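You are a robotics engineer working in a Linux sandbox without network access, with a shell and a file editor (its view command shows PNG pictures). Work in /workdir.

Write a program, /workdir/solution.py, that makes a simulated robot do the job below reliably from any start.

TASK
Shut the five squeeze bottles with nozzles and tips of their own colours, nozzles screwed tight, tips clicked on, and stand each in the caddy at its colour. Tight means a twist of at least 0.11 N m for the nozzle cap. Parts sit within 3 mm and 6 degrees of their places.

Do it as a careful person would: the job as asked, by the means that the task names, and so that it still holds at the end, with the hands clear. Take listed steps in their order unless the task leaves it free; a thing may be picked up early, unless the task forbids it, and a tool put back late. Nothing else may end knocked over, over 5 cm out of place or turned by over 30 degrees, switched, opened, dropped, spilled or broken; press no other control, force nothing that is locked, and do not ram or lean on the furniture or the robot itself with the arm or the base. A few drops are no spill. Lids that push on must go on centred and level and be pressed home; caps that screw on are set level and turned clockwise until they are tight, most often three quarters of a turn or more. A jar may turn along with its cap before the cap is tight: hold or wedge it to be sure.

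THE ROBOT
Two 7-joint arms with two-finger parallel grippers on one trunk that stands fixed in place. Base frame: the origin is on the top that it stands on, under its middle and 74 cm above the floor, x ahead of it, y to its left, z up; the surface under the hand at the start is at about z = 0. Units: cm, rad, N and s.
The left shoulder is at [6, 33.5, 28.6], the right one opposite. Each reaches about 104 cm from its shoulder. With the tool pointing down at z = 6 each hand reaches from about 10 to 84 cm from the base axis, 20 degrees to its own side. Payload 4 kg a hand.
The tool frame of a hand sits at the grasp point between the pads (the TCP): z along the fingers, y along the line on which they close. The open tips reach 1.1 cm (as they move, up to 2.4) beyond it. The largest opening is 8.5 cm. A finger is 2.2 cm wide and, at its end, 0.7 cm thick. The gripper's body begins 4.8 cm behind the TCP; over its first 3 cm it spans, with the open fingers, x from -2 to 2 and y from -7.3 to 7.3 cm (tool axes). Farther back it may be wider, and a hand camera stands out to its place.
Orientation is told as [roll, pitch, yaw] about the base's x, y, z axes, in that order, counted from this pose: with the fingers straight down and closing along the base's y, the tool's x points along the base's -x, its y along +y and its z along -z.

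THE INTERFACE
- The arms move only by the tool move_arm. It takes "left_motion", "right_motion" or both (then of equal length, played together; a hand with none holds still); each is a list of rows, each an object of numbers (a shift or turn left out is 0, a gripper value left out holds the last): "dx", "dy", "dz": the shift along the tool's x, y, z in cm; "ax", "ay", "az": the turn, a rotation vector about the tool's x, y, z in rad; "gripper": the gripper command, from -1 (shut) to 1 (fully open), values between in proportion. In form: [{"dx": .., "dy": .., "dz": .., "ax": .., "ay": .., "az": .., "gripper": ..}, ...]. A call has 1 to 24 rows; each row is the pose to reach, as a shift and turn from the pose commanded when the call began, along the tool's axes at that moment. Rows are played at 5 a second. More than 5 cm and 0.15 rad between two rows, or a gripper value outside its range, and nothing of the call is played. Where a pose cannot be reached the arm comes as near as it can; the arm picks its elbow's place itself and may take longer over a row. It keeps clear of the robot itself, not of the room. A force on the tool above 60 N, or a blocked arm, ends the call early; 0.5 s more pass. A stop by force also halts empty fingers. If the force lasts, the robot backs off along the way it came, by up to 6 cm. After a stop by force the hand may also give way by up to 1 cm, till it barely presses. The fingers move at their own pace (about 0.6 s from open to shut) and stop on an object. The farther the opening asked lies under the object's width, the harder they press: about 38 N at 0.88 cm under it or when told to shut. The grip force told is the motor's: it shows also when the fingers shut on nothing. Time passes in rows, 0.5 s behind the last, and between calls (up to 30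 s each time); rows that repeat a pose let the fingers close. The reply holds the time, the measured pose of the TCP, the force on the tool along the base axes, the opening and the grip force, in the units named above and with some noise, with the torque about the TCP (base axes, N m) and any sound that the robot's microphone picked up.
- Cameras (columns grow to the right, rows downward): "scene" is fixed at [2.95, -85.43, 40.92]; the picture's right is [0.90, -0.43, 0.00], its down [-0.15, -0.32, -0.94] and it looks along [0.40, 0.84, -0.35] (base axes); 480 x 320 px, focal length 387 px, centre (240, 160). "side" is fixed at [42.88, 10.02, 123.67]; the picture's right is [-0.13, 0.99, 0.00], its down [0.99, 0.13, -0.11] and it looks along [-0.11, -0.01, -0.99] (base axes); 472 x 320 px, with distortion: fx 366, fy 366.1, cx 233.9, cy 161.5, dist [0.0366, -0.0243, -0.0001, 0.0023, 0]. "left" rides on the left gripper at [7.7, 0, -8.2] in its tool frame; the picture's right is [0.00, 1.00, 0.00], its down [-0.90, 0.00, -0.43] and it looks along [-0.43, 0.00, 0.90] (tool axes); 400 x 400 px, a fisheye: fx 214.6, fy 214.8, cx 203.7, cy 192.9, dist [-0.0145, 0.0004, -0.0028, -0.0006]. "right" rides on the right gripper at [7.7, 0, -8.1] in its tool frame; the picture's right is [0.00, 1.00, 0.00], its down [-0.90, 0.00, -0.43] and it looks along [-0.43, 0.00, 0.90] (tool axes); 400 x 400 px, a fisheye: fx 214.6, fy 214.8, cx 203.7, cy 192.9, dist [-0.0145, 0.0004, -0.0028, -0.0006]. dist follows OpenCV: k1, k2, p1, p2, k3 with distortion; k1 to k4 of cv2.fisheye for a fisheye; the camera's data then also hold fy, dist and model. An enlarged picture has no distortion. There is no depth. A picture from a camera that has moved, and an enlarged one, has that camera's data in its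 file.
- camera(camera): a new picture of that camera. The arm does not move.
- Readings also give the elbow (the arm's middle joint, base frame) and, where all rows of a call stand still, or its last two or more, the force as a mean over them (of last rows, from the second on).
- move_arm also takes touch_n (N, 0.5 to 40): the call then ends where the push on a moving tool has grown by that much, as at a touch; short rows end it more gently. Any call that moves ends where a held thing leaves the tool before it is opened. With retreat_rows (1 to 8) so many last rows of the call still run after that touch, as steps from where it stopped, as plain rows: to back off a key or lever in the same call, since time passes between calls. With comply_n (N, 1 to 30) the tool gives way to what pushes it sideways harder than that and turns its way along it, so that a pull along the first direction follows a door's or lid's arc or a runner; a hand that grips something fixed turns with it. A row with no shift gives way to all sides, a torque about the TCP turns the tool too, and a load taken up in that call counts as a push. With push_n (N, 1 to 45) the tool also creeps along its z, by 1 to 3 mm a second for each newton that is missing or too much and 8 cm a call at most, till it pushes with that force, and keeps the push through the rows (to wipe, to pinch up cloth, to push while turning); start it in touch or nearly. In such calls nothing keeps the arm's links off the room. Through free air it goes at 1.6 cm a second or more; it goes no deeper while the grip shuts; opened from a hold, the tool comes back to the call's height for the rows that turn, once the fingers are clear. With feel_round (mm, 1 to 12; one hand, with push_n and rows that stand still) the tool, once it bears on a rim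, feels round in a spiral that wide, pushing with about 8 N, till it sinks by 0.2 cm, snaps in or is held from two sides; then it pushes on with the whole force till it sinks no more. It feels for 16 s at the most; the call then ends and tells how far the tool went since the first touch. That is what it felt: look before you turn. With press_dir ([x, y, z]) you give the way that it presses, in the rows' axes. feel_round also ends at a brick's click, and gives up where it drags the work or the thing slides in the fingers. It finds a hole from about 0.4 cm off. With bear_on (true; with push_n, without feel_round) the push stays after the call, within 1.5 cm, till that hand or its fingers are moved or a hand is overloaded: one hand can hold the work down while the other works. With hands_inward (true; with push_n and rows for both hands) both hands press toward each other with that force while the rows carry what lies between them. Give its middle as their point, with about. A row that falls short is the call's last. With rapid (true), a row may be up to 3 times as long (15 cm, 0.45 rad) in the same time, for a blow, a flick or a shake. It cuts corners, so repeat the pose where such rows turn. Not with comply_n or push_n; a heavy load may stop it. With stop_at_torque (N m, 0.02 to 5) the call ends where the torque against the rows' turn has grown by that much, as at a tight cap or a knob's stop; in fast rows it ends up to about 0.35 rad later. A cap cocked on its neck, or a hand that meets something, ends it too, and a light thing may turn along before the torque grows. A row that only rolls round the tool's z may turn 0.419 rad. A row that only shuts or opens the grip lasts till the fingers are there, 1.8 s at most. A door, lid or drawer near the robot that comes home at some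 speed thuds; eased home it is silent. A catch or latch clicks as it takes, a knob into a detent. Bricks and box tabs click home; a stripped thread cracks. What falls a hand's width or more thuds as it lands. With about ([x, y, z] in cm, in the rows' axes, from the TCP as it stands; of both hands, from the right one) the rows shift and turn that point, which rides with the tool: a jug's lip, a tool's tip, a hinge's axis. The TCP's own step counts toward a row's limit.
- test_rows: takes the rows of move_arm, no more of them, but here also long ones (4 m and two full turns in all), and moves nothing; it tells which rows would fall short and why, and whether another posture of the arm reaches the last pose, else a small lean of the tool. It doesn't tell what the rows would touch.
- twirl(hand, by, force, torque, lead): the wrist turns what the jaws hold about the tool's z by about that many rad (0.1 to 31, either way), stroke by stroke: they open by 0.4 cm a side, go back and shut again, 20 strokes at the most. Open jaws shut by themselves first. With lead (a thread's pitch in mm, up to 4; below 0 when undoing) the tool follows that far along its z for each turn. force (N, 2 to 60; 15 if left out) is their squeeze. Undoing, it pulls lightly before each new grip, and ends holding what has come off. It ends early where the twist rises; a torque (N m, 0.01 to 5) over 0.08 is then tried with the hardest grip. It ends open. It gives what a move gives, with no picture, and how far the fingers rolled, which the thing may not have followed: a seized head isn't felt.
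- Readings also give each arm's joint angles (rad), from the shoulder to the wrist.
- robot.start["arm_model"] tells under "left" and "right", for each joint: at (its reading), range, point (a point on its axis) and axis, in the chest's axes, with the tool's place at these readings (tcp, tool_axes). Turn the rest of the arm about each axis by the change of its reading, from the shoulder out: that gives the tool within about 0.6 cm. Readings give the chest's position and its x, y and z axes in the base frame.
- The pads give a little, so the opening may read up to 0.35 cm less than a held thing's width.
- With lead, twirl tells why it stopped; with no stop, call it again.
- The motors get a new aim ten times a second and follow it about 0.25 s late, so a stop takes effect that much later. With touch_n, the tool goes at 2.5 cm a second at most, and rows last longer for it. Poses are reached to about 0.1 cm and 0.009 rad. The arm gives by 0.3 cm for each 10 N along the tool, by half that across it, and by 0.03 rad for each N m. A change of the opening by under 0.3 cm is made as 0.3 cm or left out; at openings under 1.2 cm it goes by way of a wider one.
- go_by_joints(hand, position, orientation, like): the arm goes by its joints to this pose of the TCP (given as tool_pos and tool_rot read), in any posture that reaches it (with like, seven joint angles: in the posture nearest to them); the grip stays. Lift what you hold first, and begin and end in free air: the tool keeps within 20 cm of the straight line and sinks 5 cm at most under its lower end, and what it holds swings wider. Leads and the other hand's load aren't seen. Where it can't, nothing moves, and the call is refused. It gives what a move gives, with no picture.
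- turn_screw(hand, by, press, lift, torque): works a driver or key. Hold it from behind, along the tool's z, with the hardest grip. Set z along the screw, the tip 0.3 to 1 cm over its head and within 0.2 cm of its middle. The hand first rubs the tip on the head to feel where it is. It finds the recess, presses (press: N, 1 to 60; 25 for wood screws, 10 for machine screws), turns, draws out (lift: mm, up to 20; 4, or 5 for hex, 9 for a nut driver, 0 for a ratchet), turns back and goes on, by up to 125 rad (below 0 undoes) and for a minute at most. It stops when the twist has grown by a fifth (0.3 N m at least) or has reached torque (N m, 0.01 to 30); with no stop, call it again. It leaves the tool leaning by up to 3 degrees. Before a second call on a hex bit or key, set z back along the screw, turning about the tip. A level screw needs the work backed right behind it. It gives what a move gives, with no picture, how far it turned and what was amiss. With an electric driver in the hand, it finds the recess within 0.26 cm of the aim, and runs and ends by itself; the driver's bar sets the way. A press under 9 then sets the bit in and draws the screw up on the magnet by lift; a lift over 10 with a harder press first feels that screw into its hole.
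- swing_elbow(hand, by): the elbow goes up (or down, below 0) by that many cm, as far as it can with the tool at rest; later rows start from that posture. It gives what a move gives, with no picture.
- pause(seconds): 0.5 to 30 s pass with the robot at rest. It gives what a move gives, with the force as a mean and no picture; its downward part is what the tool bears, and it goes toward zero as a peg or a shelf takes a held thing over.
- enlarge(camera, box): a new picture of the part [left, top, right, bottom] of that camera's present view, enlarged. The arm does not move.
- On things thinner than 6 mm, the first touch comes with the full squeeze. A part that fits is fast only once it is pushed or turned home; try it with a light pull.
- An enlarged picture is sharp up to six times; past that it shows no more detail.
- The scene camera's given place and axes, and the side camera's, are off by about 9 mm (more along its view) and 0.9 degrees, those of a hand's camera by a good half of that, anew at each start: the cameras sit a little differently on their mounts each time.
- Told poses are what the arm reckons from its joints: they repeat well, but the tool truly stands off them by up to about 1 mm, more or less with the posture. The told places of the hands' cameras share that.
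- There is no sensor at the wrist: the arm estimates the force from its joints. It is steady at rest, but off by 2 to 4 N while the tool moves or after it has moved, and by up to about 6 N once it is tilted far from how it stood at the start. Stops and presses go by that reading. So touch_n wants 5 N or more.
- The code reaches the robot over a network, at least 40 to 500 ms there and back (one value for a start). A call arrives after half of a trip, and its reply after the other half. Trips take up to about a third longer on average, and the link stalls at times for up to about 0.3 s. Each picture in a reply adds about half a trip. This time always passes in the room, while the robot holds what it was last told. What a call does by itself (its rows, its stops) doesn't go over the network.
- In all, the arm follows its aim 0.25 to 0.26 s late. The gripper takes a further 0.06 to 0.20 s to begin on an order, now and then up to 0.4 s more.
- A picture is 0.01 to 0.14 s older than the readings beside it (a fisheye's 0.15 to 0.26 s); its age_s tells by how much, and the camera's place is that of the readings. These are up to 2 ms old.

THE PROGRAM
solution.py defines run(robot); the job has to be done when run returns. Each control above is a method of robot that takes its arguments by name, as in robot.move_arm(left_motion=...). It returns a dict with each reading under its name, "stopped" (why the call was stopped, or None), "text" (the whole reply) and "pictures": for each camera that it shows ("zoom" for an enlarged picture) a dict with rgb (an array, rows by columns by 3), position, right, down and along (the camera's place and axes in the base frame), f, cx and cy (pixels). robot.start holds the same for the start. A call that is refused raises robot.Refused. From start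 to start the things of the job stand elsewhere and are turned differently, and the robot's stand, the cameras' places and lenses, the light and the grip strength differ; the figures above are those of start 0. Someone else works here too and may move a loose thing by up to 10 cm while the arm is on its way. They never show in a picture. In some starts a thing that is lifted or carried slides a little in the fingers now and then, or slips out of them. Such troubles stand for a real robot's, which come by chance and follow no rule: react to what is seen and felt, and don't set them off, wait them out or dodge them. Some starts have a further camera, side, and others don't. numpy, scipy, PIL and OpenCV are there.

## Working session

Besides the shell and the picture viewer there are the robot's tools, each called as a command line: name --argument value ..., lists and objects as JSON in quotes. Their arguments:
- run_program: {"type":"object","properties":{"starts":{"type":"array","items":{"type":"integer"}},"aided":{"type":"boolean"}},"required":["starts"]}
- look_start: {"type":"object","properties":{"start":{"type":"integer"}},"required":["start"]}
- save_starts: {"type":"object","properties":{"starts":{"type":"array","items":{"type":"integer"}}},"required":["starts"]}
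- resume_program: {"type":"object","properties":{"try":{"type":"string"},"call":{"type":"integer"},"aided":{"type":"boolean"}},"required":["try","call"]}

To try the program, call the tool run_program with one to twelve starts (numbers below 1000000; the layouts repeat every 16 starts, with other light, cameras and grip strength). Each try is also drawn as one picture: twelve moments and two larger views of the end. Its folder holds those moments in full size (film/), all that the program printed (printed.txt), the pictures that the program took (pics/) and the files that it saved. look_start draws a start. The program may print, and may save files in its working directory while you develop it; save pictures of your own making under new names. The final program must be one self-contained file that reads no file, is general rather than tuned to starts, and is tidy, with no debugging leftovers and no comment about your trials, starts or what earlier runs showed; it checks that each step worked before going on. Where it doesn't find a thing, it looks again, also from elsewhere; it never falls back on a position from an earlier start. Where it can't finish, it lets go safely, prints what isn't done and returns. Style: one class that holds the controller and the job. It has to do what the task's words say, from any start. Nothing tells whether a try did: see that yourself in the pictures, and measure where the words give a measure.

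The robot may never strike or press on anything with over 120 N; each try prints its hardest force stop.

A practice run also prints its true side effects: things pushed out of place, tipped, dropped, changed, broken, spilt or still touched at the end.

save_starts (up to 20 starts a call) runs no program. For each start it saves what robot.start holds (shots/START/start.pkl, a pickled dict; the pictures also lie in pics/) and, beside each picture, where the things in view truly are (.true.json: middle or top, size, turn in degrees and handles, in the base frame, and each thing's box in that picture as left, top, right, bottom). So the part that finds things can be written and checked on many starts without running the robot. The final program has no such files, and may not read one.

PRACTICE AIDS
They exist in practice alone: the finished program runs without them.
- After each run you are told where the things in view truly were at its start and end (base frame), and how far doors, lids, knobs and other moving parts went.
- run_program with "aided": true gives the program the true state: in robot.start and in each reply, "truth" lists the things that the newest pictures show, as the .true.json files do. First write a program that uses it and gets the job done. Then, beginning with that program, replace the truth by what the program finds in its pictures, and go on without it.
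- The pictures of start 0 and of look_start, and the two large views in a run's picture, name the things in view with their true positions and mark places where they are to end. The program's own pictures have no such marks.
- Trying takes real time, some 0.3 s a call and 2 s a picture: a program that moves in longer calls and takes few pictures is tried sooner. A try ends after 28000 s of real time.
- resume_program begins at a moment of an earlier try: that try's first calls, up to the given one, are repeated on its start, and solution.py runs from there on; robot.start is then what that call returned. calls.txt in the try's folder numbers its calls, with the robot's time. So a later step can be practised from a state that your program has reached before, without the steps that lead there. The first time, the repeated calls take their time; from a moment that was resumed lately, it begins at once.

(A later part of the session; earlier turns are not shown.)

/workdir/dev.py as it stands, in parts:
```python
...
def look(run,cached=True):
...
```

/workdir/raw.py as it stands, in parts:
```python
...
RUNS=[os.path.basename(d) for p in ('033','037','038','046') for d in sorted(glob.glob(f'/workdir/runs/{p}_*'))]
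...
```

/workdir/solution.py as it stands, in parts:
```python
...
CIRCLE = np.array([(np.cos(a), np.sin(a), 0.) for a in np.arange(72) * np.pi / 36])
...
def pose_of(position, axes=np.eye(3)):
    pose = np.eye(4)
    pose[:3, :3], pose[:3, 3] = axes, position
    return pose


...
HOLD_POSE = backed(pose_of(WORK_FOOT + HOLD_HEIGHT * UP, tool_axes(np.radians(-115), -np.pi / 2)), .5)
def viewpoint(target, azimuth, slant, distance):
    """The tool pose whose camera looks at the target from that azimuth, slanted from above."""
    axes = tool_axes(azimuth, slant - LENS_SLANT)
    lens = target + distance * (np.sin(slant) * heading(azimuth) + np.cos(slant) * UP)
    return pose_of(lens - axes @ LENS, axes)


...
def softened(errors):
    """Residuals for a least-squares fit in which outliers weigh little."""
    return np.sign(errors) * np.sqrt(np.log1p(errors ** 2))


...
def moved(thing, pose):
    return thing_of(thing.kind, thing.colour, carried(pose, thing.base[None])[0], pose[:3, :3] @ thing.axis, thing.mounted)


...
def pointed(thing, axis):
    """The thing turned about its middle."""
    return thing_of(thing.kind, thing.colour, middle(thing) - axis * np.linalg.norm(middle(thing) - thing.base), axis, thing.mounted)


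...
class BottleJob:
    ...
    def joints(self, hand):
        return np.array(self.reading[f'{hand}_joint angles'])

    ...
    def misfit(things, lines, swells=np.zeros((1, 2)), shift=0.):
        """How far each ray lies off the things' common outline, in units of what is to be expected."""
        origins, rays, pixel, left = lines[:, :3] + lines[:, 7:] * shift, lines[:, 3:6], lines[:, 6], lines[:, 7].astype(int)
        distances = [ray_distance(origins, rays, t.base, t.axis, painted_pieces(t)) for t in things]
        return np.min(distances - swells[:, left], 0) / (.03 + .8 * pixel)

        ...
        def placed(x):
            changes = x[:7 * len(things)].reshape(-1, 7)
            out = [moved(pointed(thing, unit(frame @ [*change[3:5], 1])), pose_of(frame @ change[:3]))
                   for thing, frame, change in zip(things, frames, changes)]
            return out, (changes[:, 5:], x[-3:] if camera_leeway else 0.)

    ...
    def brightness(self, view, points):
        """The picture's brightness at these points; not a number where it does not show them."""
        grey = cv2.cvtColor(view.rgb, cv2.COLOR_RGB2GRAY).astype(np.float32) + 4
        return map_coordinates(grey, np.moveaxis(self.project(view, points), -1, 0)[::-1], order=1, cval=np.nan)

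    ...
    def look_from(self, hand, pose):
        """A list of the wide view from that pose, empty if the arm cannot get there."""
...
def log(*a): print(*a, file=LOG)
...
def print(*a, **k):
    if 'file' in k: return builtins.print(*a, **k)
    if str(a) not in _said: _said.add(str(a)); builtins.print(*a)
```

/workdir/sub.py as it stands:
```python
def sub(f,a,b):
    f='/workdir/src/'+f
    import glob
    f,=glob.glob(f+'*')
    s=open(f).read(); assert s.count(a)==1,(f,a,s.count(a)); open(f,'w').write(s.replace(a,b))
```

```bash
cd /workdir && cat src/35_stock.py
```

```text
    # ------------------------------------------------------------------ taking stock

    def redraw(self, without=None):
        """Draws the height map anew from all that is known."""
        self.heights, self.swollen = self.furniture.astype(np.float32), {}
        if self.caddy:
            self.heights[self.on_caddy(map_points())] = CADDY_SIZE[2]
        for key, thing in self.things.items():
            if key != without and key not in self.lost:
                points = surface(thing, .18)
                np.maximum.at(self.heights, cells(points), points[:, 2])

    def on_caddy(self, points):
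        inside = (points[..., :2] - self.caddy.pose[:2, 3]) @ self.caddy.pose[:2, :2]
        return (np.abs(inside) < CADDY_SIZE[:2] / 2).all(-1)

    def look_from(self, hand, pose):
        """A list of the wide view from that pose, empty if the arm cannot get there."""
        if self.hand_room(pose, FULL_OPENING) < 2 or not len(self.postures(hand, [pose])[0]):
            return []
        try:
            self.travel(hand, [pose])
        except NoWay:
            return []
        return [self.wide_view(hand)]

    def survey(self):
        """Wide views of the whole table by the free hands, from somewhat different places each time."""
        shift = np.sin(np.array([2., 4., 5.]) * self.surveys) * [4, 6, 25]
        self.surveys += 1
        views = []
        for hand in ('right', 'left'):
            if not self.held[hand]:
                self.grip(hand, FULL_OPENING)
                for *place, slant in SURVEY:
                    x, y, azimuth = (place + shift) * [1, SIDE[hand], SIDE[hand]]
                    views += self.look_from(hand, viewpoint(np.array([x, y, 0]), np.radians(azimuth), np.radians(slant), 42 + abs(slant) / 4.5))
        return views

    def look_around(self, point, slant=20, distance=42):
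        """Wide views of a place from three sides, by the nearer hand; by a free one if there is any."""
        free = self.free_hands()
        hand = min(free, key=lambda h: np.linalg.norm(point - self.shoulder[h]), default='right')
        if free:
            self.grip(hand, FULL_OPENING)
        views, sides = [], []
        while len(views) < 3:
            options = []
            for azimuth in np.arange(12) * np.pi / 6:
                pose = viewpoint(point, azimuth, np.radians(slant), distance)
                costs = self.postures(hand, [pose])[1]
                if len(costs) and all(heading(azimuth) @ heading(side) < .6 for side in sides):
                    options.append((costs[0], azimuth, pose))
            if not options:
                break
            _, azimuth, pose = min(options, key=lambda option: option[0])
            sides.append(azimuth)
            views += self.look_from(hand, pose)
        return views

    def first_look(self):
        """Calibrates the cameras and finds the furniture and the things of the job."""
        self.furniture = np.interp(map_points()[..., 0], [50, 60, 70, 71], [14, 28, 28, 150])
        self.redraw()
        views = []
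        for _ in range(3):
            views += self.survey()
            leaflet = self.find_leaflet(views, self.calibrate(views))
            self.caddy = leaflet and self.find_caddy(views)
            if self.caddy:
                break
        else:
            raise Setback('the leaflet or the caddy was not found')
        self.things = {(kind, colour): thing_of(kind, colour, WORK_FOOT, UP) for kind in SHAPES for colour in COLOURS}
        self.lost = set(self.things)
        self.furniture = np.max([leaflet.heights, self.find_wall(views, leaflet.foot + LEAFLET_SIZE[1]),
                                 self.find_boards(views), pillar(*MAST_BRACKET)], 0)
        self.update(views)

    def support(self, thing):
        """The height of the surface that the thing rests on: by the map, and by its own height where that is in doubt."""
        points = surface(thing, .3)
        contact = points[points[:, 2] < lowest(thing) + .25].mean(0)
        under = self.furniture[cells(contact + (1.3 if thing.kind == 'bottle' else .9) * CIRCLE[::6])]
        levels = {BOARD_HEIGHT if 0 < height < 2.5 else 0 for height in under}
        if self.on_caddy(contact):
            levels = [CADDY_FLOOR, CADDY_SIZE[2]] + ([] if stands(thing) else list(levels))
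        return min(levels, key=lambda level: abs(level - lowest(thing)))

    def settled(self, thing, views, support):
        """The thing brought to rest on its support, along the line on which the views see it."""
        level = levelled(thing)
        sight = np.sum([unit(self.camera(view)[:3, 3] - middle(thing)) for view in views], 0)
        level.base += sight / sight[2] * (support - lowest(level))
        return level

    def shown(self, thing, views):
        """The largest share of the thing at which one of the views shows its colour."""
        points = surface(thing, RADIUS[thing.kind] / 2)
        return max((self.coverage(view, thing.colour, points) for view in views), default=0)

    def find(self, like, views):
        """The likeliest place of a thing in these views, and how well it fits there."""
        larger = [self.things[key] for key in [(kind, like.colour) for kind in SHAPES if RADIUS[kind] > RADIUS[like.kind]]
                  if key in self.things and key not in self.lost]
        larger += [self.load(hand) for hand in HANDS if self.held[hand]]
        low, high = PICTURE_AREA[like.kind]
        best = None, 0.
        for point, area, seen_in in self.spots(views, like.colour):
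            if not low < area < high or (like.kind != 'bottle' and point[2] > 6.5):
                continue
            for thing, share in self.locate(like, point, views):
                level = levelled(thing)
                support = self.support(level)
                gap = abs(lowest(level) - support) / (2 if like.kind == 'bottle' else 1)
                if gap > .9 or any(np.linalg.norm(surface(other, .5) - middle(thing), axis=1).min() < .5 for other in larger):
                    continue
                score = (share + .25 * (like.kind == 'bottle') - .5 * gap ** 2 - max(0, .6 - self.shown(thing, views))
                         - .1 * (0 < level.axis[2] < 1) - .002 * np.linalg.norm(middle(thing) - middle(like))
                         - .15 * sum(key == key_of(like) and np.linalg.norm(at - middle(thing)) < 1.5 for key, at in self.misses))
                if score > best[1]:
                    best = self.settled(thing, seen_in, support), score
        return best

    def update(self, views):
        """Looks in the views for all that is lost, or is not seen where it should be."""
        for kind, colour in itertools.product(SHAPES, COLOURS):
            key = kind, colour
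            if key in self.things and (key in self.lost or self.shown(self.things[key], views) < .35):
                thing, score = self.find(self.things[key], views)
                if score > (.35 if key in self.lost else .6):
                    self.things[key] = thing
                    if key in self.lost and thing.mounted and thing.mounted[-1] in (LOOSE_NOZZLE, LOOSE_TIP):
                        if self.shown(taken_apart(thing)[-1], views) < .75 * self.shown(taken_apart(thing)[0], views):
                            self.part_fell_off(thing, thing.base)
                    self.lost.discard(key)
        self.redraw()

    def part_fell_off(self, bottle, where):
        kind, _ = bottle.mounted.pop()
        self.things[kind, bottle.colour] = thing_of(kind, bottle.colour, where, UP)
        self.lost.add((kind, bottle.colour))

    def doubt(self, key):
        """Counts a thing as lost, and its last place against it, since a paint stain may have been taken for it."""
        self.misses.append((key, middle(self.things[key])))
        self.lost.add(key)

    def search(self, key):
        """Finds a thing again: round the place where it last was, then all over the table."""
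        self.lost.add(key)
        self.update(self.look_around(middle(self.things[key]) * [1, 1, 0]))
        if key in self.lost:
            self.update(self.survey())
        if key in self.lost:
            self.misses = [miss for miss in self.misses if miss[0] != key]
            raise OutOfReach(f'the {key[1]} {key[0]} was not found')

    def take_stock(self, place):
        """Looks afresh at a place and at the caddy, since things may have been moved."""
        centre = self.caddy.pose[:3, 3] + CADDY_SIZE[2] * UP
        views = self.look_around(centre, 25, 44)
        if np.linalg.norm((place - centre)[:2]) > 12:
            views += self.look_around(place * [1, 1, 0])
        caddy = self.find_caddy(views)
        if not caddy and np.median(self.labels_seen(views, self.caddy.pose)) < .6:
            caddy = self.find_caddy(views + self.survey())
        caddy = caddy or self.caddy
        for key, thing in self.things.items():
            if self.on_caddy(thing.base) and self.shown(thing, views) < .8:
                self.things[key] = moved(thing, caddy.pose @ np.linalg.inv(self.caddy.pose))
        self.caddy = caddy
        self.update(views)

    def examine(self, thing, views):
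        """The thing as close views show it, or None if it is not about where it should be."""
        leeway = .3, .3, .003 if abs(thing.axis[2]) == 1 else .06
        (seen,), share = max((self.track([way], views, [leeway]) for way in look_alikes(thing)), key=lambda result: result[1])
        if share < .4 or self.shown(seen, views) < .2:
            return None
        seen = self.settled(self.right_way_round(seen, views), views, self.support(thing))
        near = np.linalg.norm(middle(seen) - middle(thing)) < (1.8 if thing.kind == 'bottle' else 1.)
        return seen if near else None

    def stations(self, radius):
        """Free and flat places on the table, the handiest first."""
        heights = np.maximum(self.heights, self.stand)
        steps = cv2.morphologyEx(heights, cv2.MORPH_GRADIENT, np.ones((3, 3), np.uint8)) > 0
        flat, low = (CELL * cv2.distanceTransform(np.uint8(~mask), cv2.DIST_L2, 5)
                     for mask in (steps | (heights > 1), heights > 4.15))
        places = np.array([(x, y, 0.) for x in np.arange(15, 47) for y in np.arange(-30, 47)])
        at = cells(places)
        places[:, 2] = heights[at]
        cost = (np.linalg.norm(places - [27, -4, 0], axis=1) / 25 + .3 * np.maximum(0, radius + 2.5 - flat[at])
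                + .2 * np.maximum(0, 11 - low[at]) + 100 * (flat[at] < radius)
                + 2 * sum(np.linalg.norm(places - place, axis=1) < 7 for place in self.blocked))
        chosen = []
        while len(chosen) < 8 and cost.min() < 100:
            chosen.append(places[cost.argmin()])
            cost[np.linalg.norm(places - chosen[-1], axis=1) < 7] = 100
        return chosen
```

```bash
cd /workdir && cat src/30_see.py
```

```text
    def camera(self, view):
        return view.told @ self.lens_error[view.hand]

    def rays(self, view, pixels):
        camera = self.camera(view)
        rays = unit(np.c_[(pixels - view.centre + .5) / view.f, np.ones(len(pixels))]) @ camera[:3, :3].T
        return np.broadcast_to(camera[:3, 3], rays.shape), rays

    def project(self, view, points):
        camera = self.camera(view)
        seen = (points - camera[:3, 3]) @ camera[:3, :3]
        return view.centre - .5 + view.f * seen[..., :2] / np.maximum(seen[..., 2:], 1e-3)

    def match_features(self, views):
        """Pairs of views with the pixels at which both show the same spots of the table top."""
        sift = cv2.SIFT_create(1500, contrastThreshold=.015, enable_precise_upscale=True)
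        found = [sift.detectAndCompute(cv2.cvtColor(view.rgb, cv2.COLOR_RGB2GRAY), None) for view in views]
        pairs = []
        for (a, (spots_a, marks_a)), (b, (spots_b, marks_b)) in itertools.combinations(zip(views, found), 2):
            if min(len(spots_a), len(spots_b)) < 10:
                continue
            best = [m for m, n in cv2.BFMatcher().knnMatch(marks_a, marks_b, k=2) if m.distance < .75 * n.distance]
            at_a = np.array([spots_a[m.queryIdx].pt for m in best]).reshape(-1, 2)
            at_b = np.array([spots_b[m.trainIdx].pt for m in best]).reshape(-1, 2)
            points, miss = meet(*self.rays(a, at_a), *self.rays(b, at_b))
            good = (np.abs(miss) < 2.5) & (np.abs(points - [33, 0, 12]) < [45, 90, 16]).all(1)
            if good.sum() >= 5:
                pairs.append((a, at_a[good], b, at_b[good]))
        return pairs

    def sight_pads(self, views):
        """Finds the edges of the open pads in the mean of one hand's views.

        Gives that view, in the tool's frame, the pixels, and a point and the direction of the edge for each.
        """
        hand, end = views[0].hand, finger_reach(FULL_OPENING)
        view = Record(hand=hand, rgb=np.mean([v.rgb for v in views], 0).astype(np.float32), f=views[0].f,
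                      centre=views[0].centre, told=self.lens_mount[hand])
        edges = [((x, y, end), (1, 0, 0), (0, -.3 * y, 1)) for x in np.linspace(-.7, .6, 8) for y in (-4.25, 4.25)]
        edges += [((-1.1, y, end - z), (0, 0, 1), (-1, -.3 * y, 0)) for z in np.linspace(.5, 3.3, 12) for y in (-4.25, 4.25)]
        points, directions, outward = np.array(edges).transpose(1, 0, 2)
        outward = unit(outward)
        for span, width in ((1.8, .15), (.3, .06)):
            trials = points + np.array(list(itertools.product(np.linspace(-span, span, 25), repeat=3)))[:, None]
            contrast = np.log(self.brightness(view, trials + width * outward) / self.brightness(view, trials - width * outward))
            points = trials[np.argmax(np.nan_to_num(contrast).mean(1))]
        across = points[:, None] + np.linspace(-.25, .25, 101)[:, None] * outward[:, None]
        profile = self.brightness(view, across)
        found = across[np.arange(len(points)), 6 + np.argmax(profile[:, 12:] - profile[:, :-12], 1)]
        return view, self.project(view, found), np.array(edges)[:, 0], directions

    def calibrate(self, views):
        """Finds how both cameras sit on their mounts, and gives the spots in space that this rests on."""
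        pairs = self.match_features(views)
        pads = [self.sight_pads([view for view in views if view.hand == hand]) for hand in HANDS]
        weights = np.concatenate([np.full(len(pair[1]), min(1., np.sqrt(40 / len(pair[1])))) for pair in pairs])

        def spots():
            return [np.concatenate(part) for part in zip(*[
                meet(*self.rays(a, at_a), *self.rays(b, at_b)) for a, at_a, b, at_b in pairs])]

        def residuals(errors, scale):
            self.lens_error = {hand: pose_of(error[:3], turn(error[3:])) for hand, error in zip(HANDS, errors.reshape(2, 6))}
            edges = np.concatenate([meet(*self.rays(view, pixels), *edge)[1] for view, pixels, *edge in pads]) / .004
            return np.r_[weights * softened(spots()[1] / scale), edges / (1 + edges ** 2) ** .25, errors / spread]

        errors, spread = np.zeros(12), np.tile(np.repeat([.5, .009], 3), 2)
        for scale in (.6, .2, .08):
            errors = least_squares(residuals, errors, args=(scale,), x_scale=spread, ftol=1e-5).x
        points, miss = spots()
        return points[np.abs(miss) < .15]

    # ------------------------------------------------------------------ outlines

    def paint_mask(self, view, colour):
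        if 'masks' not in vars(view):
            view.masks = paint_masks(view.rgb, self.cast[view.hand])
        return view.masks[colour]

    def blobs(self, view, colour):
        """The patches of one paint colour: their line of sight, solid angle and border pixels."""
        cache = vars(view).setdefault('blobs', {})
        if colour not in cache:
            cache[colour] = []
            for contour in cv2.findContours(self.paint_mask(view, colour), cv2.RETR_EXTERNAL, cv2.CHAIN_APPROX_NONE)[0]:
                moments = cv2.moments(contour)
                if moments['m00'] >= 20:
                    pixel = np.array([moments['m10'], moments['m01']]) / moments['m00']
                    border = contour[:, 0].astype(float)
                    inside = ((border > 1) & (border < len(view.rgb) - 2)).all(1)
                    slant = 1 + np.sum((pixel - view.centre) ** 2) / view.f ** 2
                    cache[colour].append(Record(view=view, pixel=pixel, border=border[inside],
                                                angle=(moments['m00'] + len(border) / 2) / view.f ** 2 / slant ** 1.5))
        return cache[colour]

    def outline(self, views, colour, point, reach):
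        """Rays along the borders of that colour's patches near the point, as rows of origin, direction, pixel size and side."""
        found = [np.zeros((0, 8))]
        for view in views:
            blobs = [blob for blob in self.blobs(view, colour) if passing(point, *self.rays(view, blob.pixel[None])) < .6 * reach]
            pixels = np.concatenate([np.zeros((0, 2))] + [blob.border for blob in blobs])
            pixels = pixels[passing(point, *self.rays(view, pixels)) < reach]
            if len(pixels) >= 12:
                found.append(self.sight_lines(view, pixels[::1 + len(pixels) // 60], point))
        return np.concatenate(found)

    def sight_lines(self, view, pixels, point):
        size = np.linalg.norm(point - self.camera(view)[:3, 3]) / view.f
        return np.c_[(*self.rays(view, pixels), np.full((len(pixels), 2), [size, view.hand == 'left']))]

    def silhouette(self, view, things):
        """Points on the things' common outline that no hand hides, and the way outward at each."""
        eye, points, outward = self.camera(view)[:3, 3], [], []
        for thing in things:
            for piece in painted_pieces(thing):
                rings = carried(pose_of(thing.base, frame_about(thing.axis)), np.concatenate([r * CIRCLE + h * UP for h, r in piece]))
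                hull = cv2.convexHull(np.float32(self.project(view, rings)), returnPoints=False)[:, 0]
                hull = rings[np.r_[hull, hull[0]]]
                length = np.r_[0, np.cumsum(np.linalg.norm(np.cross(np.diff(hull, axis=0), unit(hull[1:] - eye)), axis=1))]
                steps = np.arange(0, length[-1], .05 + .05 * RADIUS[thing.kind])
                points.append(np.transpose([np.interp(steps, length, coordinate) for coordinate in hull.T]))
                outward.append(unit(np.cross(np.roll(points[-1], -1, 0) - np.roll(points[-1], 1, 0), points[-1] - eye)))
        points, outward = np.concatenate(points), np.concatenate(outward)
        free = (np.abs(self.project(view, points) / len(view.rgb) - .5) < .48).all(1)
        for thing in things:
            pieces = painted_pieces(thing) + [NECK] * (thing.kind == 'bottle')
            free &= ray_distance(eye, unit(points + .1 * outward - eye), thing.base, thing.axis, pieces) > .05
        far = np.arange(.3, np.linalg.norm(eye - points, axis=1).min() - 3, .25)[:, None]
        for aside in (-.1, np.interp(far, [1, 3], [-.1, .25])):
            sight = points[:, None] + aside * outward[:, None] + far * unit(eye - points)[:, None]
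            for tool, opening in view.hands:
                free &= ~in_hand(carried(np.linalg.inv(tool), sight), opening).any(1)
        return points[free], outward[free]

    def edges(self, view, things, width):
        """Rays along the paint's edges within that width of where the things' outline should be, and the number looked for."""
        points, outward = self.silhouette(view, things)
        pixel = np.linalg.norm(middle(things[0]) - self.camera(view)[:3, 3]) / view.f
        offsets = pixel / 2 * np.arange(-int(2 * width / pixel) - 8, int(2 * width / pixel) + 9)
        pixels = self.project(view, points[:, None] + offsets[:, None] * outward[:, None])
        image = cv2.GaussianBlur(view.rgb.astype(np.float32), (0, 0), 1)
        profile = np.stack([map_coordinates(plane, np.moveaxis(pixels, -1, 0)[::-1], order=1, mode='nearest') for plane in cv2.split(image)], -1)
        hue = np.radians(COLOURS[things[0].colour].hue)
        chroma = profile @ np.cos(hue - np.arange(3) * 2 * np.pi / 3)
        paint = chroma / (profile.max(-1) + 15)
        score = ((chroma[:, 5:-11] - chroma[:, 11:-5]) / (profile[:, 5:-11].max(-1) + 60)
                 * np.clip((paint[:, :-16] - paint[:, 16:]) / .2, 0, 1) * np.clip(paint[:, :-16] / .12, 0, 1))
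        best = np.argmax(score * np.exp(-(offsets[8:-8] / width) ** 2 / 2), 1)
        found = np.flatnonzero((score[np.arange(len(best)), best] > .03) & (best > 0) & (best < score.shape[1] - 1))
        return self.sight_lines(view, pixels[found, 8 + best[found]], middle(things[0])), len(points)

    @staticmethod
    def misfit(things, lines, swells=np.zeros((1, 2)), shift=0.):
        """How far each ray lies off the things' common outline, in units of what is to be expected."""
        origins, rays, pixel, left = lines[:, :3] + lines[:, 7:] * shift, lines[:, 3:6], lines[:, 6], lines[:, 7].astype(int)
        distances = [ray_distance(origins, rays, t.base, t.axis, painted_pieces(t)) for t in things]
        return np.min(distances - swells[:, left], 0) / (.03 + .8 * pixel)

    def fit(self, things, lines, leeways, scales, camera_leeway=0.):
        """Shifts and tilts the things into an outline; gives them and how many of its rays they explain.

        Each thing's leeway tells how far it is expected to lie off: across its axis, along it, and in tilt.
        camera_leeway tells how far the cameras disagree.  Blur swells or shrinks an outline, which is fitted too.
        """
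        frames = [frame_about(thing.axis) for thing in things]
        spread = np.r_[np.repeat([[*leeway, .04] for leeway in leeways], (2, 1, 2, 2), 1).ravel(), [camera_leeway] * 3 * bool(camera_leeway)]
        weight = min(1., np.sqrt(40 / (1 + len(lines))))

        def placed(x):
            changes = x[:7 * len(things)].reshape(-1, 7)
            out = [moved(pointed(thing, unit(frame @ [*change[3:5], 1])), pose_of(frame @ change[:3]))
                   for thing, frame, change in zip(things, frames, changes)]
            return out, (changes[:, 5:], x[-3:] if camera_leeway else 0.)

        def residuals(x, scale):
            trial, flaws = placed(x)
            return np.r_[weight * softened(self.misfit(trial, lines, *flaws) / scale), x / spread / scale]

        x = np.zeros(len(spread))
        for scale in scales:
            x = least_squares(residuals, x, args=(scale,), diff_step=1e-4, x_scale=np.minimum(spread, .3), ftol=1e-3, max_nfev=25).x
        fitted, flaws = placed(x)
        return fitted, np.sum(np.exp(-self.misfit(fitted, lines, *flaws) ** 2 / 2))

    def track(self, things, views, leeways, camera_leeway=0., slides=()):
        """Fits things whose places are known to close views; gives them and the share of their outline that shows.

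        They are taken to lie far beyond their leeway, or the first of them to have slid back along its axis
        by about one of the slides, only where that explains the views clearly better.
        """
        def attempt(start, slack, widths):
            fitted = start
            for width in widths:
                lines, counts = zip(*[self.edges(view, fitted, width) for view in views])
                fitted, explained = self.fit(start, np.concatenate(lines), slack, (3., .5 + 2 * width), camera_leeway)
            return fitted, explained / (sum(counts) + 5)

        (first, *rest), sliding = things, np.array(leeways)
        sliding[0, 1] = .6
        near = attempt(things, leeways, (.55, .35, .25))
        others = [attempt(things, 5 * np.array(leeways), (1.2, .8, .45, .25))]
        others += [attempt([moved(first, pose_of(-slide * first.axis)), *rest], sliding, (.8, .55, .35, .25)) for slide in slides]
        far = max(others, key=lambda result: result[1])
        return far if far[1] > near[1] + .08 else near

    def locate(self, like, point, views):
        """The ways in which a thing near the point may lie or stand, each with the share of the outline it explains."""
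        bottle = like.kind == 'bottle'
        outline = self.outline(views, like.colour, point, {'bottle': 11., 'nozzle': 3.6, 'tip': 1.9}[like.kind])
        if not len(outline):
            return []
        here = moved(like, pose_of(point - middle(like)))
        starts = [moved(pointed(here, axis), pose_of(along * axis)) for axis in CIRCLE[::6] for along in (-1.5, 0, 1.5)[1 - bottle:2 + bottle]]
        starts.sort(key=lambda start: np.log1p((self.misfit([start], outline) / 4) ** 2).mean())
        rough = [self.fit([start], outline, [(1., 1., .3)], (8., 3.)) for start in starts[:4 if bottle else 2]]
        ways = look_alikes(max(rough, key=lambda result: result[1])[0][0]) + [pointed(here, UP)] + [pointed(here, -UP)] * (not bottle)
        if bottle:
            ways[-1].base[2] = min(ways[-1].base[2], BOARD_HEIGHT)
        results = [self.fit([way], outline, [(2., 2., .03 if stands(way) else .15)], (3., 1.)) for way in ways]
        return [(self.right_way_round(thing, views), explained / len(outline)) for (thing,), explained in results]

    def right_way_round(self, thing, views):
        """Tells a tip's ends apart by the seam near the closed one and the hole in the open one."""
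        if thing.kind != 'tip':
            return thing
        heights, angles = np.arange(.33, 1.58, .025), np.linspace(-.9, .9, 9)
        ring = CIRCLE @ frame_about(thing.axis).T
        evidence = []
        for view in views:
            eye = unit(self.camera(view)[:3, 3] - middle(thing))
            facing = eye @ thing.axis
            front = unit(eye - facing * thing.axis)
            arc = RADIUS['tip'] * (np.outer(np.cos(angles), front) + np.outer(np.sin(angles), np.cross(thing.axis, front)))
            shade = np.log(self.brightness(view, thing.base + heights[:, None, None] * thing.axis + arc)).mean(1)
            groove = np.minimum(shade[:-10], shade[10:]) - shade[5:-5]
            seam, mirrored = (groove[np.abs(heights[5:-5] - h) < .17].max() for h in (TIP_SEAM, LENGTH['tip'] - TIP_SEAM))
            end = thing.base + (facing > 0) * LENGTH['tip'] * thing.axis
            hole = np.log(self.brightness(view, end + .45 * ring) / self.brightness(view, end + .1 * ring)).mean()
            evidence.append(seam - mirrored - np.sign(facing) * max(0, abs(facing) - .5) * (min(hole, .6) - .15))
        return thing if np.nansum(evidence) >= 0 else pointed(thing, -thing.axis)

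    def spots(self, views, colour):
        """Places where patches of one colour from several views meet: (point, area, views), largest first."""
        blobs = [blob for view in views for blob in self.blobs(view, colour)]
        if len(blobs) < 2:
            return []
        origins, rays = (np.concatenate(part) for part in zip(*[self.rays(b.view, b.pixel[None]) for b in blobs]))
        angles = np.array([blob.angle for blob in blobs])
        number = np.array([[view is blob.view for view in views].index(True) for blob in blobs])
        a, b = np.triu_indices(len(blobs), 1)
        points, miss = meet(origins[a], rays[a], origins[b], rays[b])
        keep = ((np.linalg.norm(origins[a] - origins[b], axis=1) > 6) & (np.abs(miss) < 2.5)
                & (np.abs(points - [33, 0, 6]) < [42, 85, 7]).all(1))
        points, a, b = points[keep], a[keep], b[keep]
        areas = angles * np.sum((points[:, None] - origins) ** 2, -1)
        area = np.sqrt(areas[np.arange(len(a)), a] * areas[np.arange(len(a)), b])[:, None]
        off = passing(points[:, None], origins, rays) / (.2 + .035 * area)
        weights = np.exp(-off ** 2 - np.log(areas / area) ** 2) * (area > .7) * (area < 70)
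        found = []
        while len(points) and weights.sum(1).max() > 1.:
            best = np.argmax(weights.sum(1))
            members = weights[best] > .1
            if len(set(number[members])) > 1:
                across = weights[best, :, None, None] * (np.eye(3) - rays[:, :, None] * rays[:, None])
                point = np.linalg.solve(across.sum(0) + 1e-6 * np.eye(3), np.einsum('nij,nj->i', across, origins))
                found.append((point, np.median(areas[best, members]), [views[n] for n in set(number[members])]))
            weights[:, members] = 0
        return sorted(found, key=lambda spot: -spot[1])

    # ------------------------------------------------------------------ the table top

    def from_above(self, view, image, height, corner=MAP_CORNER, cell=CELL, shape=MAP_SHAPE):
        """An image of the view, laid out on a level plane like the height map."""
        camera = self.camera(view)
        plane = np.column_stack([[0, cell, 0], [cell, 0, 0], [*corner, height] - camera[:3, 3]])
        lens = np.array([[view.f, 0, view.centre[0] - .5], [0, view.f, view.centre[1] - .5], [0, 0, 1]])
        warp = lens @ camera[:3, :3].T @ plane
        ahead = np.add.outer(warp[2, 1] * np.arange(shape[0]), warp[2, 0] * np.arange(shape[1])) + warp[2, 2] > 1
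        return cv2.warpPerspective(image, warp, shape[::-1], flags=cv2.INTER_LINEAR | cv2.WARP_INVERSE_MAP) * ahead

    def brightness(self, view, points):
        """The picture's brightness at these points; not a number where it does not show them."""
        grey = cv2.cvtColor(view.rgb, cv2.COLOR_RGB2GRAY).astype(np.float32) + 4
        return map_coordinates(grey, np.moveaxis(self.project(view, points), -1, 0)[::-1], order=1, cval=np.nan)

    def find_leaflet(self, views, points):
        """The heights of the leaflet, a light and leaning sheet among the spots, and the x of its foot; None if it is not found."""
        width, depth, height = LEAFLET_SIZE
        points = points[points[:, 2] > 1.5]
        trios = points[self.random.integers(len(points), size=(3000, 3))]
        normals = np.cross(trios[:, 1] - trios[:, 0], trios[:, 2] - trios[:, 0])
        normals *= np.sign(normals[:, 2:]) / (np.linalg.norm(normals, axis=1, keepdims=True) + 1e-9)
        near = np.abs(points @ normals.T - np.sum(normals * trios[:, 0], 1)) < .3
        on_sheet = points[near[:, np.argmax(near.sum(0) * (np.abs(normals[:, 2] - .5) < .2))]]
        if len(on_sheet) < 25:
            return None
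        centre = np.median(on_sheet, 0)
        on_sheet = on_sheet[cKDTree(on_sheet).query(on_sheet, 4)[0][:, -1] < 4]
        normal = np.linalg.svd(on_sheet - on_sheet.mean(0), full_matrices=False)[2][2]
        normal *= np.sign(normal[2])
        back = -unit(normal[:2])
        side = np.array([-back[1], back[0]])
        slope = np.hypot(*normal[:2]) / normal[2]
        front = on_sheet.mean(0)[:2] @ back - on_sheet[:, 2].mean() / slope
        low, high = np.percentile(on_sheet[:, :2] @ side, [5, 95])
        middles = (low + high) / 2 + np.linspace(-.5, .5, 150) * max(4, width + 2 - (high - low))
        rises = np.linspace(1, 20, 39)[:, None]
        spine = np.c_[(front + rises / slope) * back, rises]
        steps = [np.log(np.divide(*[self.brightness(view, spine + np.outer(middles + end * (width / 2 + off), [*side, 0])[:, None])
                                    for off in (-.4, .4)])) for view in views for end in (-1, 1)]
        behind = map_points() @ back - front
        along = map_points() @ side - middles[np.argmax(np.nan_to_num(np.clip(steps, -.3, .3)).sum((0, 2)))]
        sheet = (behind > -.3) & (behind < depth) & (np.abs(along) < width / 2 + .3)
        return Record(heights=np.where(sheet, np.clip(behind * slope + .8, 0, height), 0), foot=centre[0] - centre[2] / slope)

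    def find_wall(self, views, nearest):
        """The heights of the sill and the window, from the dark line at which the table ends a little beyond that x."""
        places = nearest + np.arange(0, 8, .1)
        lines = np.array([[(x, y, 0) for y in range(-60, 60)] for x in places])
        steps = [np.log(self.brightness(view, lines + [.3, 0, 0]) / self.brightness(view, lines - [.3, 0, 0])) for view in views]
        beyond = map_points()[..., 0] - places[np.argmin(np.nan_to_num(np.clip(steps, -.5, .5)).sum((0, 2)))]
        return np.select([beyond > 1, beyond > -SILL_DEPTH], [150, SILL_HEIGHT], 0)

    def find_caddy(self, views):
        """The caddy's pose from its row of labels, and the place in that row of each colour; None if it is not found."""
        labels = [(colour, point) for colour in COLOURS for point, area, _ in self.spots(views, colour)
                  if abs(point[2] - CADDY_SIZE[2]) < .9 and 3 < area < 8]
        points = np.array([point[:2] for _, point in labels])
        rows = []
            along = unit(b - a)
            for first in range(-2, 2):
                slots = np.rint((points - a) @ along / HOLE_PITCH) + first
                members = (np.linalg.norm(a + np.outer(slots - first, along * HOLE_PITCH) - points, axis=1) < .45) & (np.abs(slots) <= 2)
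                if self.caddy:
                    members &= slots == [self.caddy.slots[colour] for colour, _ in labels]
                if len(set(slots[members])) >= (2 if self.caddy else 3):
                    step, origin = np.polyfit(slots[members], points[members], 1)
                    axes = turn(UP * azimuth_of(step))
                    pose = pose_of([*origin, 0] + axes[:, 1] * (LABEL_TO_HOLE - HOLE_TO_MIDDLE), axes)
                    rims = sum(self.rim_contrast(views, self.hole(pose, slot)) for slot in range(-2, 3))
                    rows.append((rims + .1 * members.sum(), pose))
        if not rows:
            return None
        _, pose = max(rows, key=lambda row: row[0])
        if self.caddy:
            return Record(pose=pose, slots=self.caddy.slots)
        seen = {(colour, slot): sum(self.coverage(view, colour, self.label(pose, slot)) for view in views)
                for colour in COLOURS for slot in range(-2, 3)}
        order = max(itertools.permutations(range(-2, 3)), key=lambda order: sum(map(seen.get, zip(COLOURS, order))))
        return Record(pose=pose, slots=dict(zip(COLOURS, order)))

    @staticmethod
    def hole(pose, slot):
        return carried(pose, np.array([[slot * HOLE_PITCH, HOLE_TO_MIDDLE, CADDY_SIZE[2]]]))[0]

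    def label(self, pose, slot):
        """Points along the middle of a hole's label."""
        return self.hole(pose, slot) - LABEL_TO_HOLE * pose[:3, 1] + np.outer(np.linspace(-1.5, 1.5, 9), pose[:3, 0])

    def labels_seen(self, views, pose):
        """How much of each label the best of the views shows where a caddy at that pose has it."""
        return [max((self.coverage(view, colour, self.label(pose, slot)) for view in views), default=0)
                for colour, slot in self.caddy.slots.items()]

    def rim_contrast(self, views, centres, width=.3, ring=CIRCLE):
        """How well a hole's rim, light outside and dark inside, shows round each centre."""
        steps = [np.log(self.brightness(view, centres[..., None, :] + (HOLE_RADIUS + width) * ring)
                        / self.brightness(view, centres[..., None, :] + (HOLE_RADIUS - width) * ring)) for view in views]
        return np.nan_to_num(np.clip(steps, -.1, .5)).mean((0, -1))

    def coverage(self, view, colour, points):
        """The share of the points at which the view shows that colour."""
        pixels = np.rint(self.project(view, points)).astype(int)
        inside = ((pixels >= 0) & (pixels < len(view.rgb))).all(1)
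        return self.paint_mask(view, colour)[pixels[inside, 1], pixels[inside, 0]].sum() / len(points)

    def table_maps(self, views):
        """Maps of the table top, without the caddy and the paint: how warm its colour is, and dark dots on it."""
        box = carried(self.caddy.pose, np.array(list(itertools.product((-.51, .51), (-.53, .53), (0, 1)))) * CADDY_SIZE)
        slopes, dark, known = np.zeros((2,) + MAP_SHAPE, np.float32), 0, .5
        for view in views:
            plain = np.ones(view.rgb.shape[:2], np.uint8)
            cv2.fillConvexPoly(plain, cv2.convexHull(np.clip(self.project(view, box), -1e4, 1e4).astype(np.int32)), 0)
            plain &= 1 - cv2.dilate(np.max([self.paint_mask(view, colour) for colour in COLOURS], 0), np.ones((3, 3), np.uint8))
            red, _, blue = cv2.split(cv2.GaussianBlur(view.rgb, (0, 0), .7) + np.float32(8))
            around = cv2.medianBlur(np.uint8(red - 8), 15) + np.float32(8)
            plain = self.from_above(view, np.float32(plain & (around > 70)), BOARD_HEIGHT) > .99
            warmth = cv2.GaussianBlur(self.from_above(view, np.log(red / blue), BOARD_HEIGHT), (0, 0), 1)
            slopes += np.gradient(warmth) * cv2.erode(np.uint8(plain), np.ones((5, 5), np.uint8))
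            dark += plain * self.from_above(view, np.clip(1 - red / around, 0, .4), BOARD_HEIGHT + .25)
            known += plain
        ring = cv2.circle(np.zeros((11, 11), np.uint8), (5, 5), 4, 1)
        dark = np.float32(dark / known)
        return slopes / known, np.clip(dark - cv2.dilate(dark, ring), 0, .12)

    def find_boards(self, views):
        """The heights of the two wooden boards and of the pegs that stand on them."""
        slopes, dots = self.table_maps(views)
        slopes = [cv2.pyrDown(np.float32(s)) for s in slopes / np.maximum(np.hypot(*slopes), .05)]
        offsets = 2 * CELL * (np.stack(np.indices((95, 95)), -1) - 47)
        angles = np.arange(120) * np.pi / 120
        scores = []
        for angle in angles:
            board = np.clip(.5 + (BOARD_SIZE / 2 - np.abs(offsets @ turn(angle * UP)[:2, :2])).min(-1) / (2 * CELL), 0, 1)
            scores.append(sum(cv2.filter2D(slope, -1, edge) for slope, edge in zip(slopes, np.gradient(board))))
        scores, heights = np.array(scores) * CELL / BOARD_SIZE.sum(), np.zeros(MAP_SHAPE, np.float32)
        for _ in range(2):
            k, *index = np.unravel_index(np.argmax(scores), scores.shape)
            if scores.max() < .2:
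                break
            centre, axes = MAP_CORNER + 2 * CELL * np.array(index), turn(angles[k] * UP)[:2, :2]
            heights[(np.abs((map_points() - centre) @ axes) < BOARD_SIZE / 2).all(-1)] = BOARD_HEIGHT
            for peg in self.find_pegs(centre + ([(1, 1), (1, -1), (-1, -1), (-1, 1)] * BOARD_SIZE / 2) @ axes.T, dots):
                heights[np.linalg.norm(map_points() - peg, axis=-1) < .3] = BOARD_HEIGHT + PEG_HEIGHT
            scores[:, np.linalg.norm(map_points()[::2, ::2] - centre, axis=-1) < BOARD_SIZE.max() + 2] = 0
        return heights

    @staticmethod
    def find_pegs(corners, dots):
        """The row of five pegs along one side of a board, from a map of dark dots; empty if it has none."""
        rows = []
        for a, b in zip(corners, np.roll(corners, 1, 0)):
            along, inward = unit(b - a), unit(corners.mean(0) - (a + b) / 2)
            for shift, depth, skew in itertools.product(np.arange(-1, 1.1, .15), np.arange(3, 6, .15), (-.02, -.01, 0, .01, .02)):
                rows.append((a + b) / 2 + shift * along + depth * inward + np.outer(np.arange(-2, 3) * PEG_PITCH, along + skew * inward))
        marks = dots[cells(np.array(rows))]
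        best = np.argmax(marks.sum(1))
        return rows[best] if np.median(marks[best]) > .025 else []
```

```bash
cd /workdir && cat src/[0-8]*.py > solution.py && python -m py_compile solution.py && wc solution.py && grep -n -i -E "truth|pickle|open\(|debug|trial|start [0-9]|run [0-9]" solution.py; awk 'length>140{print FILENAME": "FNR": "length}' solution.py; python - <<'E'
import ast,re
src=open('/workdir/solution.py').read(); t=ast.parse(src)
names=[n.name for n in ast.walk(t) if isinstance(n,(ast.FunctionDef,ast.ClassDef))]+[x.id for n in t.body if isinstance(n,ast.Assign) for tg in n.targets for x in ast.walk(tg) if isinstance(x,ast.Name)]
print('unused:',[n for n in names if len(re.findall(r'\b'+n+r'\b',src))<2])
E
```

```text
  2089  13113 113166 solution.py
792:            trials = points + np.array(list(itertools.product(np.linspace(-span, span, 25), repeat=3)))[:, None]
793:            contrast = np.log(self.brightness(view, trials + width * outward) / self.brightness(view, trials - width * outward))
794:            points = trials[np.argmax(np.nan_to_num(contrast).mean(1))]
924:            trial, flaws = placed(x)
925:            return np.r_[weight * softened(self.misfit(trial, lines, *flaws) / scale), x / spread / scale]
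solution.py: 890: 145
solution.py: 914: 141
solution.py: 961: 143
solution.py: 1215: 144
solution.py: 1418: 149
solution.py: 1662: 145
unused: []
```

```bash
cd /workdir && python - <<'E'
from sub import sub
sub('30','''            trials = points + np.array(list(itertools.product(np.linspace(-span, span, 25), repeat=3)))[:, None]
            contrast = np.log(self.brightness(view, trials + width * outward) / self.brightness(view, trials - width * outward))
            points = trials[np.argmax(np.nan_to_num(contrast).mean(1))]''','''            places = points + np.array(list(itertools.product(np.linspace(-span, span, 25), repeat=3)))[:, None]
            contrast = np.log(self.brightness(view, places + width * outward) / self.brightness(view, places - width * outward))
            points = places[np.argmax(np.nan_to_num(contrast).mean(1))]''')
sub('30','''            trial, flaws = placed(x)
            return np.r_[weight * softened(self.misfit(trial, lines, *flaws) / scale), x / spread / scale]''','''            guess, flaws = placed(x)
            return np.r_[weight * softened(self.misfit(guess, lines, *flaws) / scale), x / spread / scale]''')
sub('30','''        profile = np.stack([map_coordinates(plane, np.moveaxis(pixels, -1, 0)[::-1], order=1, mode='nearest') for plane in cv2.split(image)], -1)''','''        profile = np.stack([map_coordinates(plane, np.moveaxis(pixels, -1, 0)[::-1], order=1, mode='nearest')
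                            for plane in cv2.split(image)], -1)''')
sub('30','''        spread = np.r_[np.repeat([[*leeway, .04] for leeway in leeways], (2, 1, 2, 2), 1).ravel(), [camera_leeway] * 3 * bool(camera_leeway)]''','''        spread = np.r_[np.repeat([[*leeway, .04] for leeway in leeways], (2, 1, 2, 2), 1).ravel(),
                       [camera_leeway] * 3 * bool(camera_leeway)]''')
sub('30','''        starts = [moved(pointed(here, axis), pose_of(along * axis)) for axis in CIRCLE[::6] for along in (-1.5, 0, 1.5)[1 - bottle:2 + bottle]]''','''        starts = [moved(pointed(here, axis), pose_of(along * axis))
                  for axis in CIRCLE[::6] for along in ((-1.5, 0, 1.5) if bottle else (0,))]''')
sub('35','''                    views += self.look_from(hand, viewpoint(np.array([x, y, 0]), np.radians(azimuth), np.radians(slant), 42 + abs(slant) / 4.5))''','''                    pose = viewpoint(np.array([x, y, 0]), np.radians(azimuth), np.radians(slant), 42 + abs(slant) / 4.5)
                    views += self.look_from(hand, pose)''')
sub('40','''        manners = [(1.8, 0, 0), (.3, 0, 1.5)] + [(bite, sign * roll, cost) for bite, roll, cost in ((.8, .26, 2), (.45, .47, 3)) for sign in (-1, 1)]''','''        manners = [(1.8, 0, 0), (.3, 0, 1.5), (.8, -.26, 2), (.8, .26, 2), (.45, -.47, 3), (.45, .47, 3)]''')
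sub('50','''                options.append((costs[0] + 1.5 * abs(camera @ HOLD_POSE[:3, 2]) ** 2 + 3 * wound_back * max(0, 2.1 - joints[0, 6]), spin, poses))''','''                cost = costs[0] + 1.5 * (camera @ HOLD_POSE[:3, 2]) ** 2 + 3 * wound_back * max(0, 2.1 - joints[0, 6])
                options.append((cost, spin, poses))''')
E
cat src/[0-8]*.py > solution.py && python -m py_compile solution.py && awk 'length>140{print FNR": "length}' solution.py; export OMP_NUM_THREADS=1 OPENBLAS_NUM_THREADS=1; python dry.py s9; python - <<'E'
from raw import *
r=[r for r in RUNS if r.startswith('033')][0]
j,V=look(r); print(r,len(j.things),j.lost)
E
rm -rf src_049; cp -r src src_049; md5sum solution.py
```

```text
029_start2 9 cpu 48 gap 2.2 {'direct': 126, 'park': 20, 'NOWAY': 4} pi/pu/te/or/ye R:b-teal R:t-teal R:b-orange | OK
033_start0 15 set()
f067196e98ecbe75719fc244c45189e3  solution.py
```

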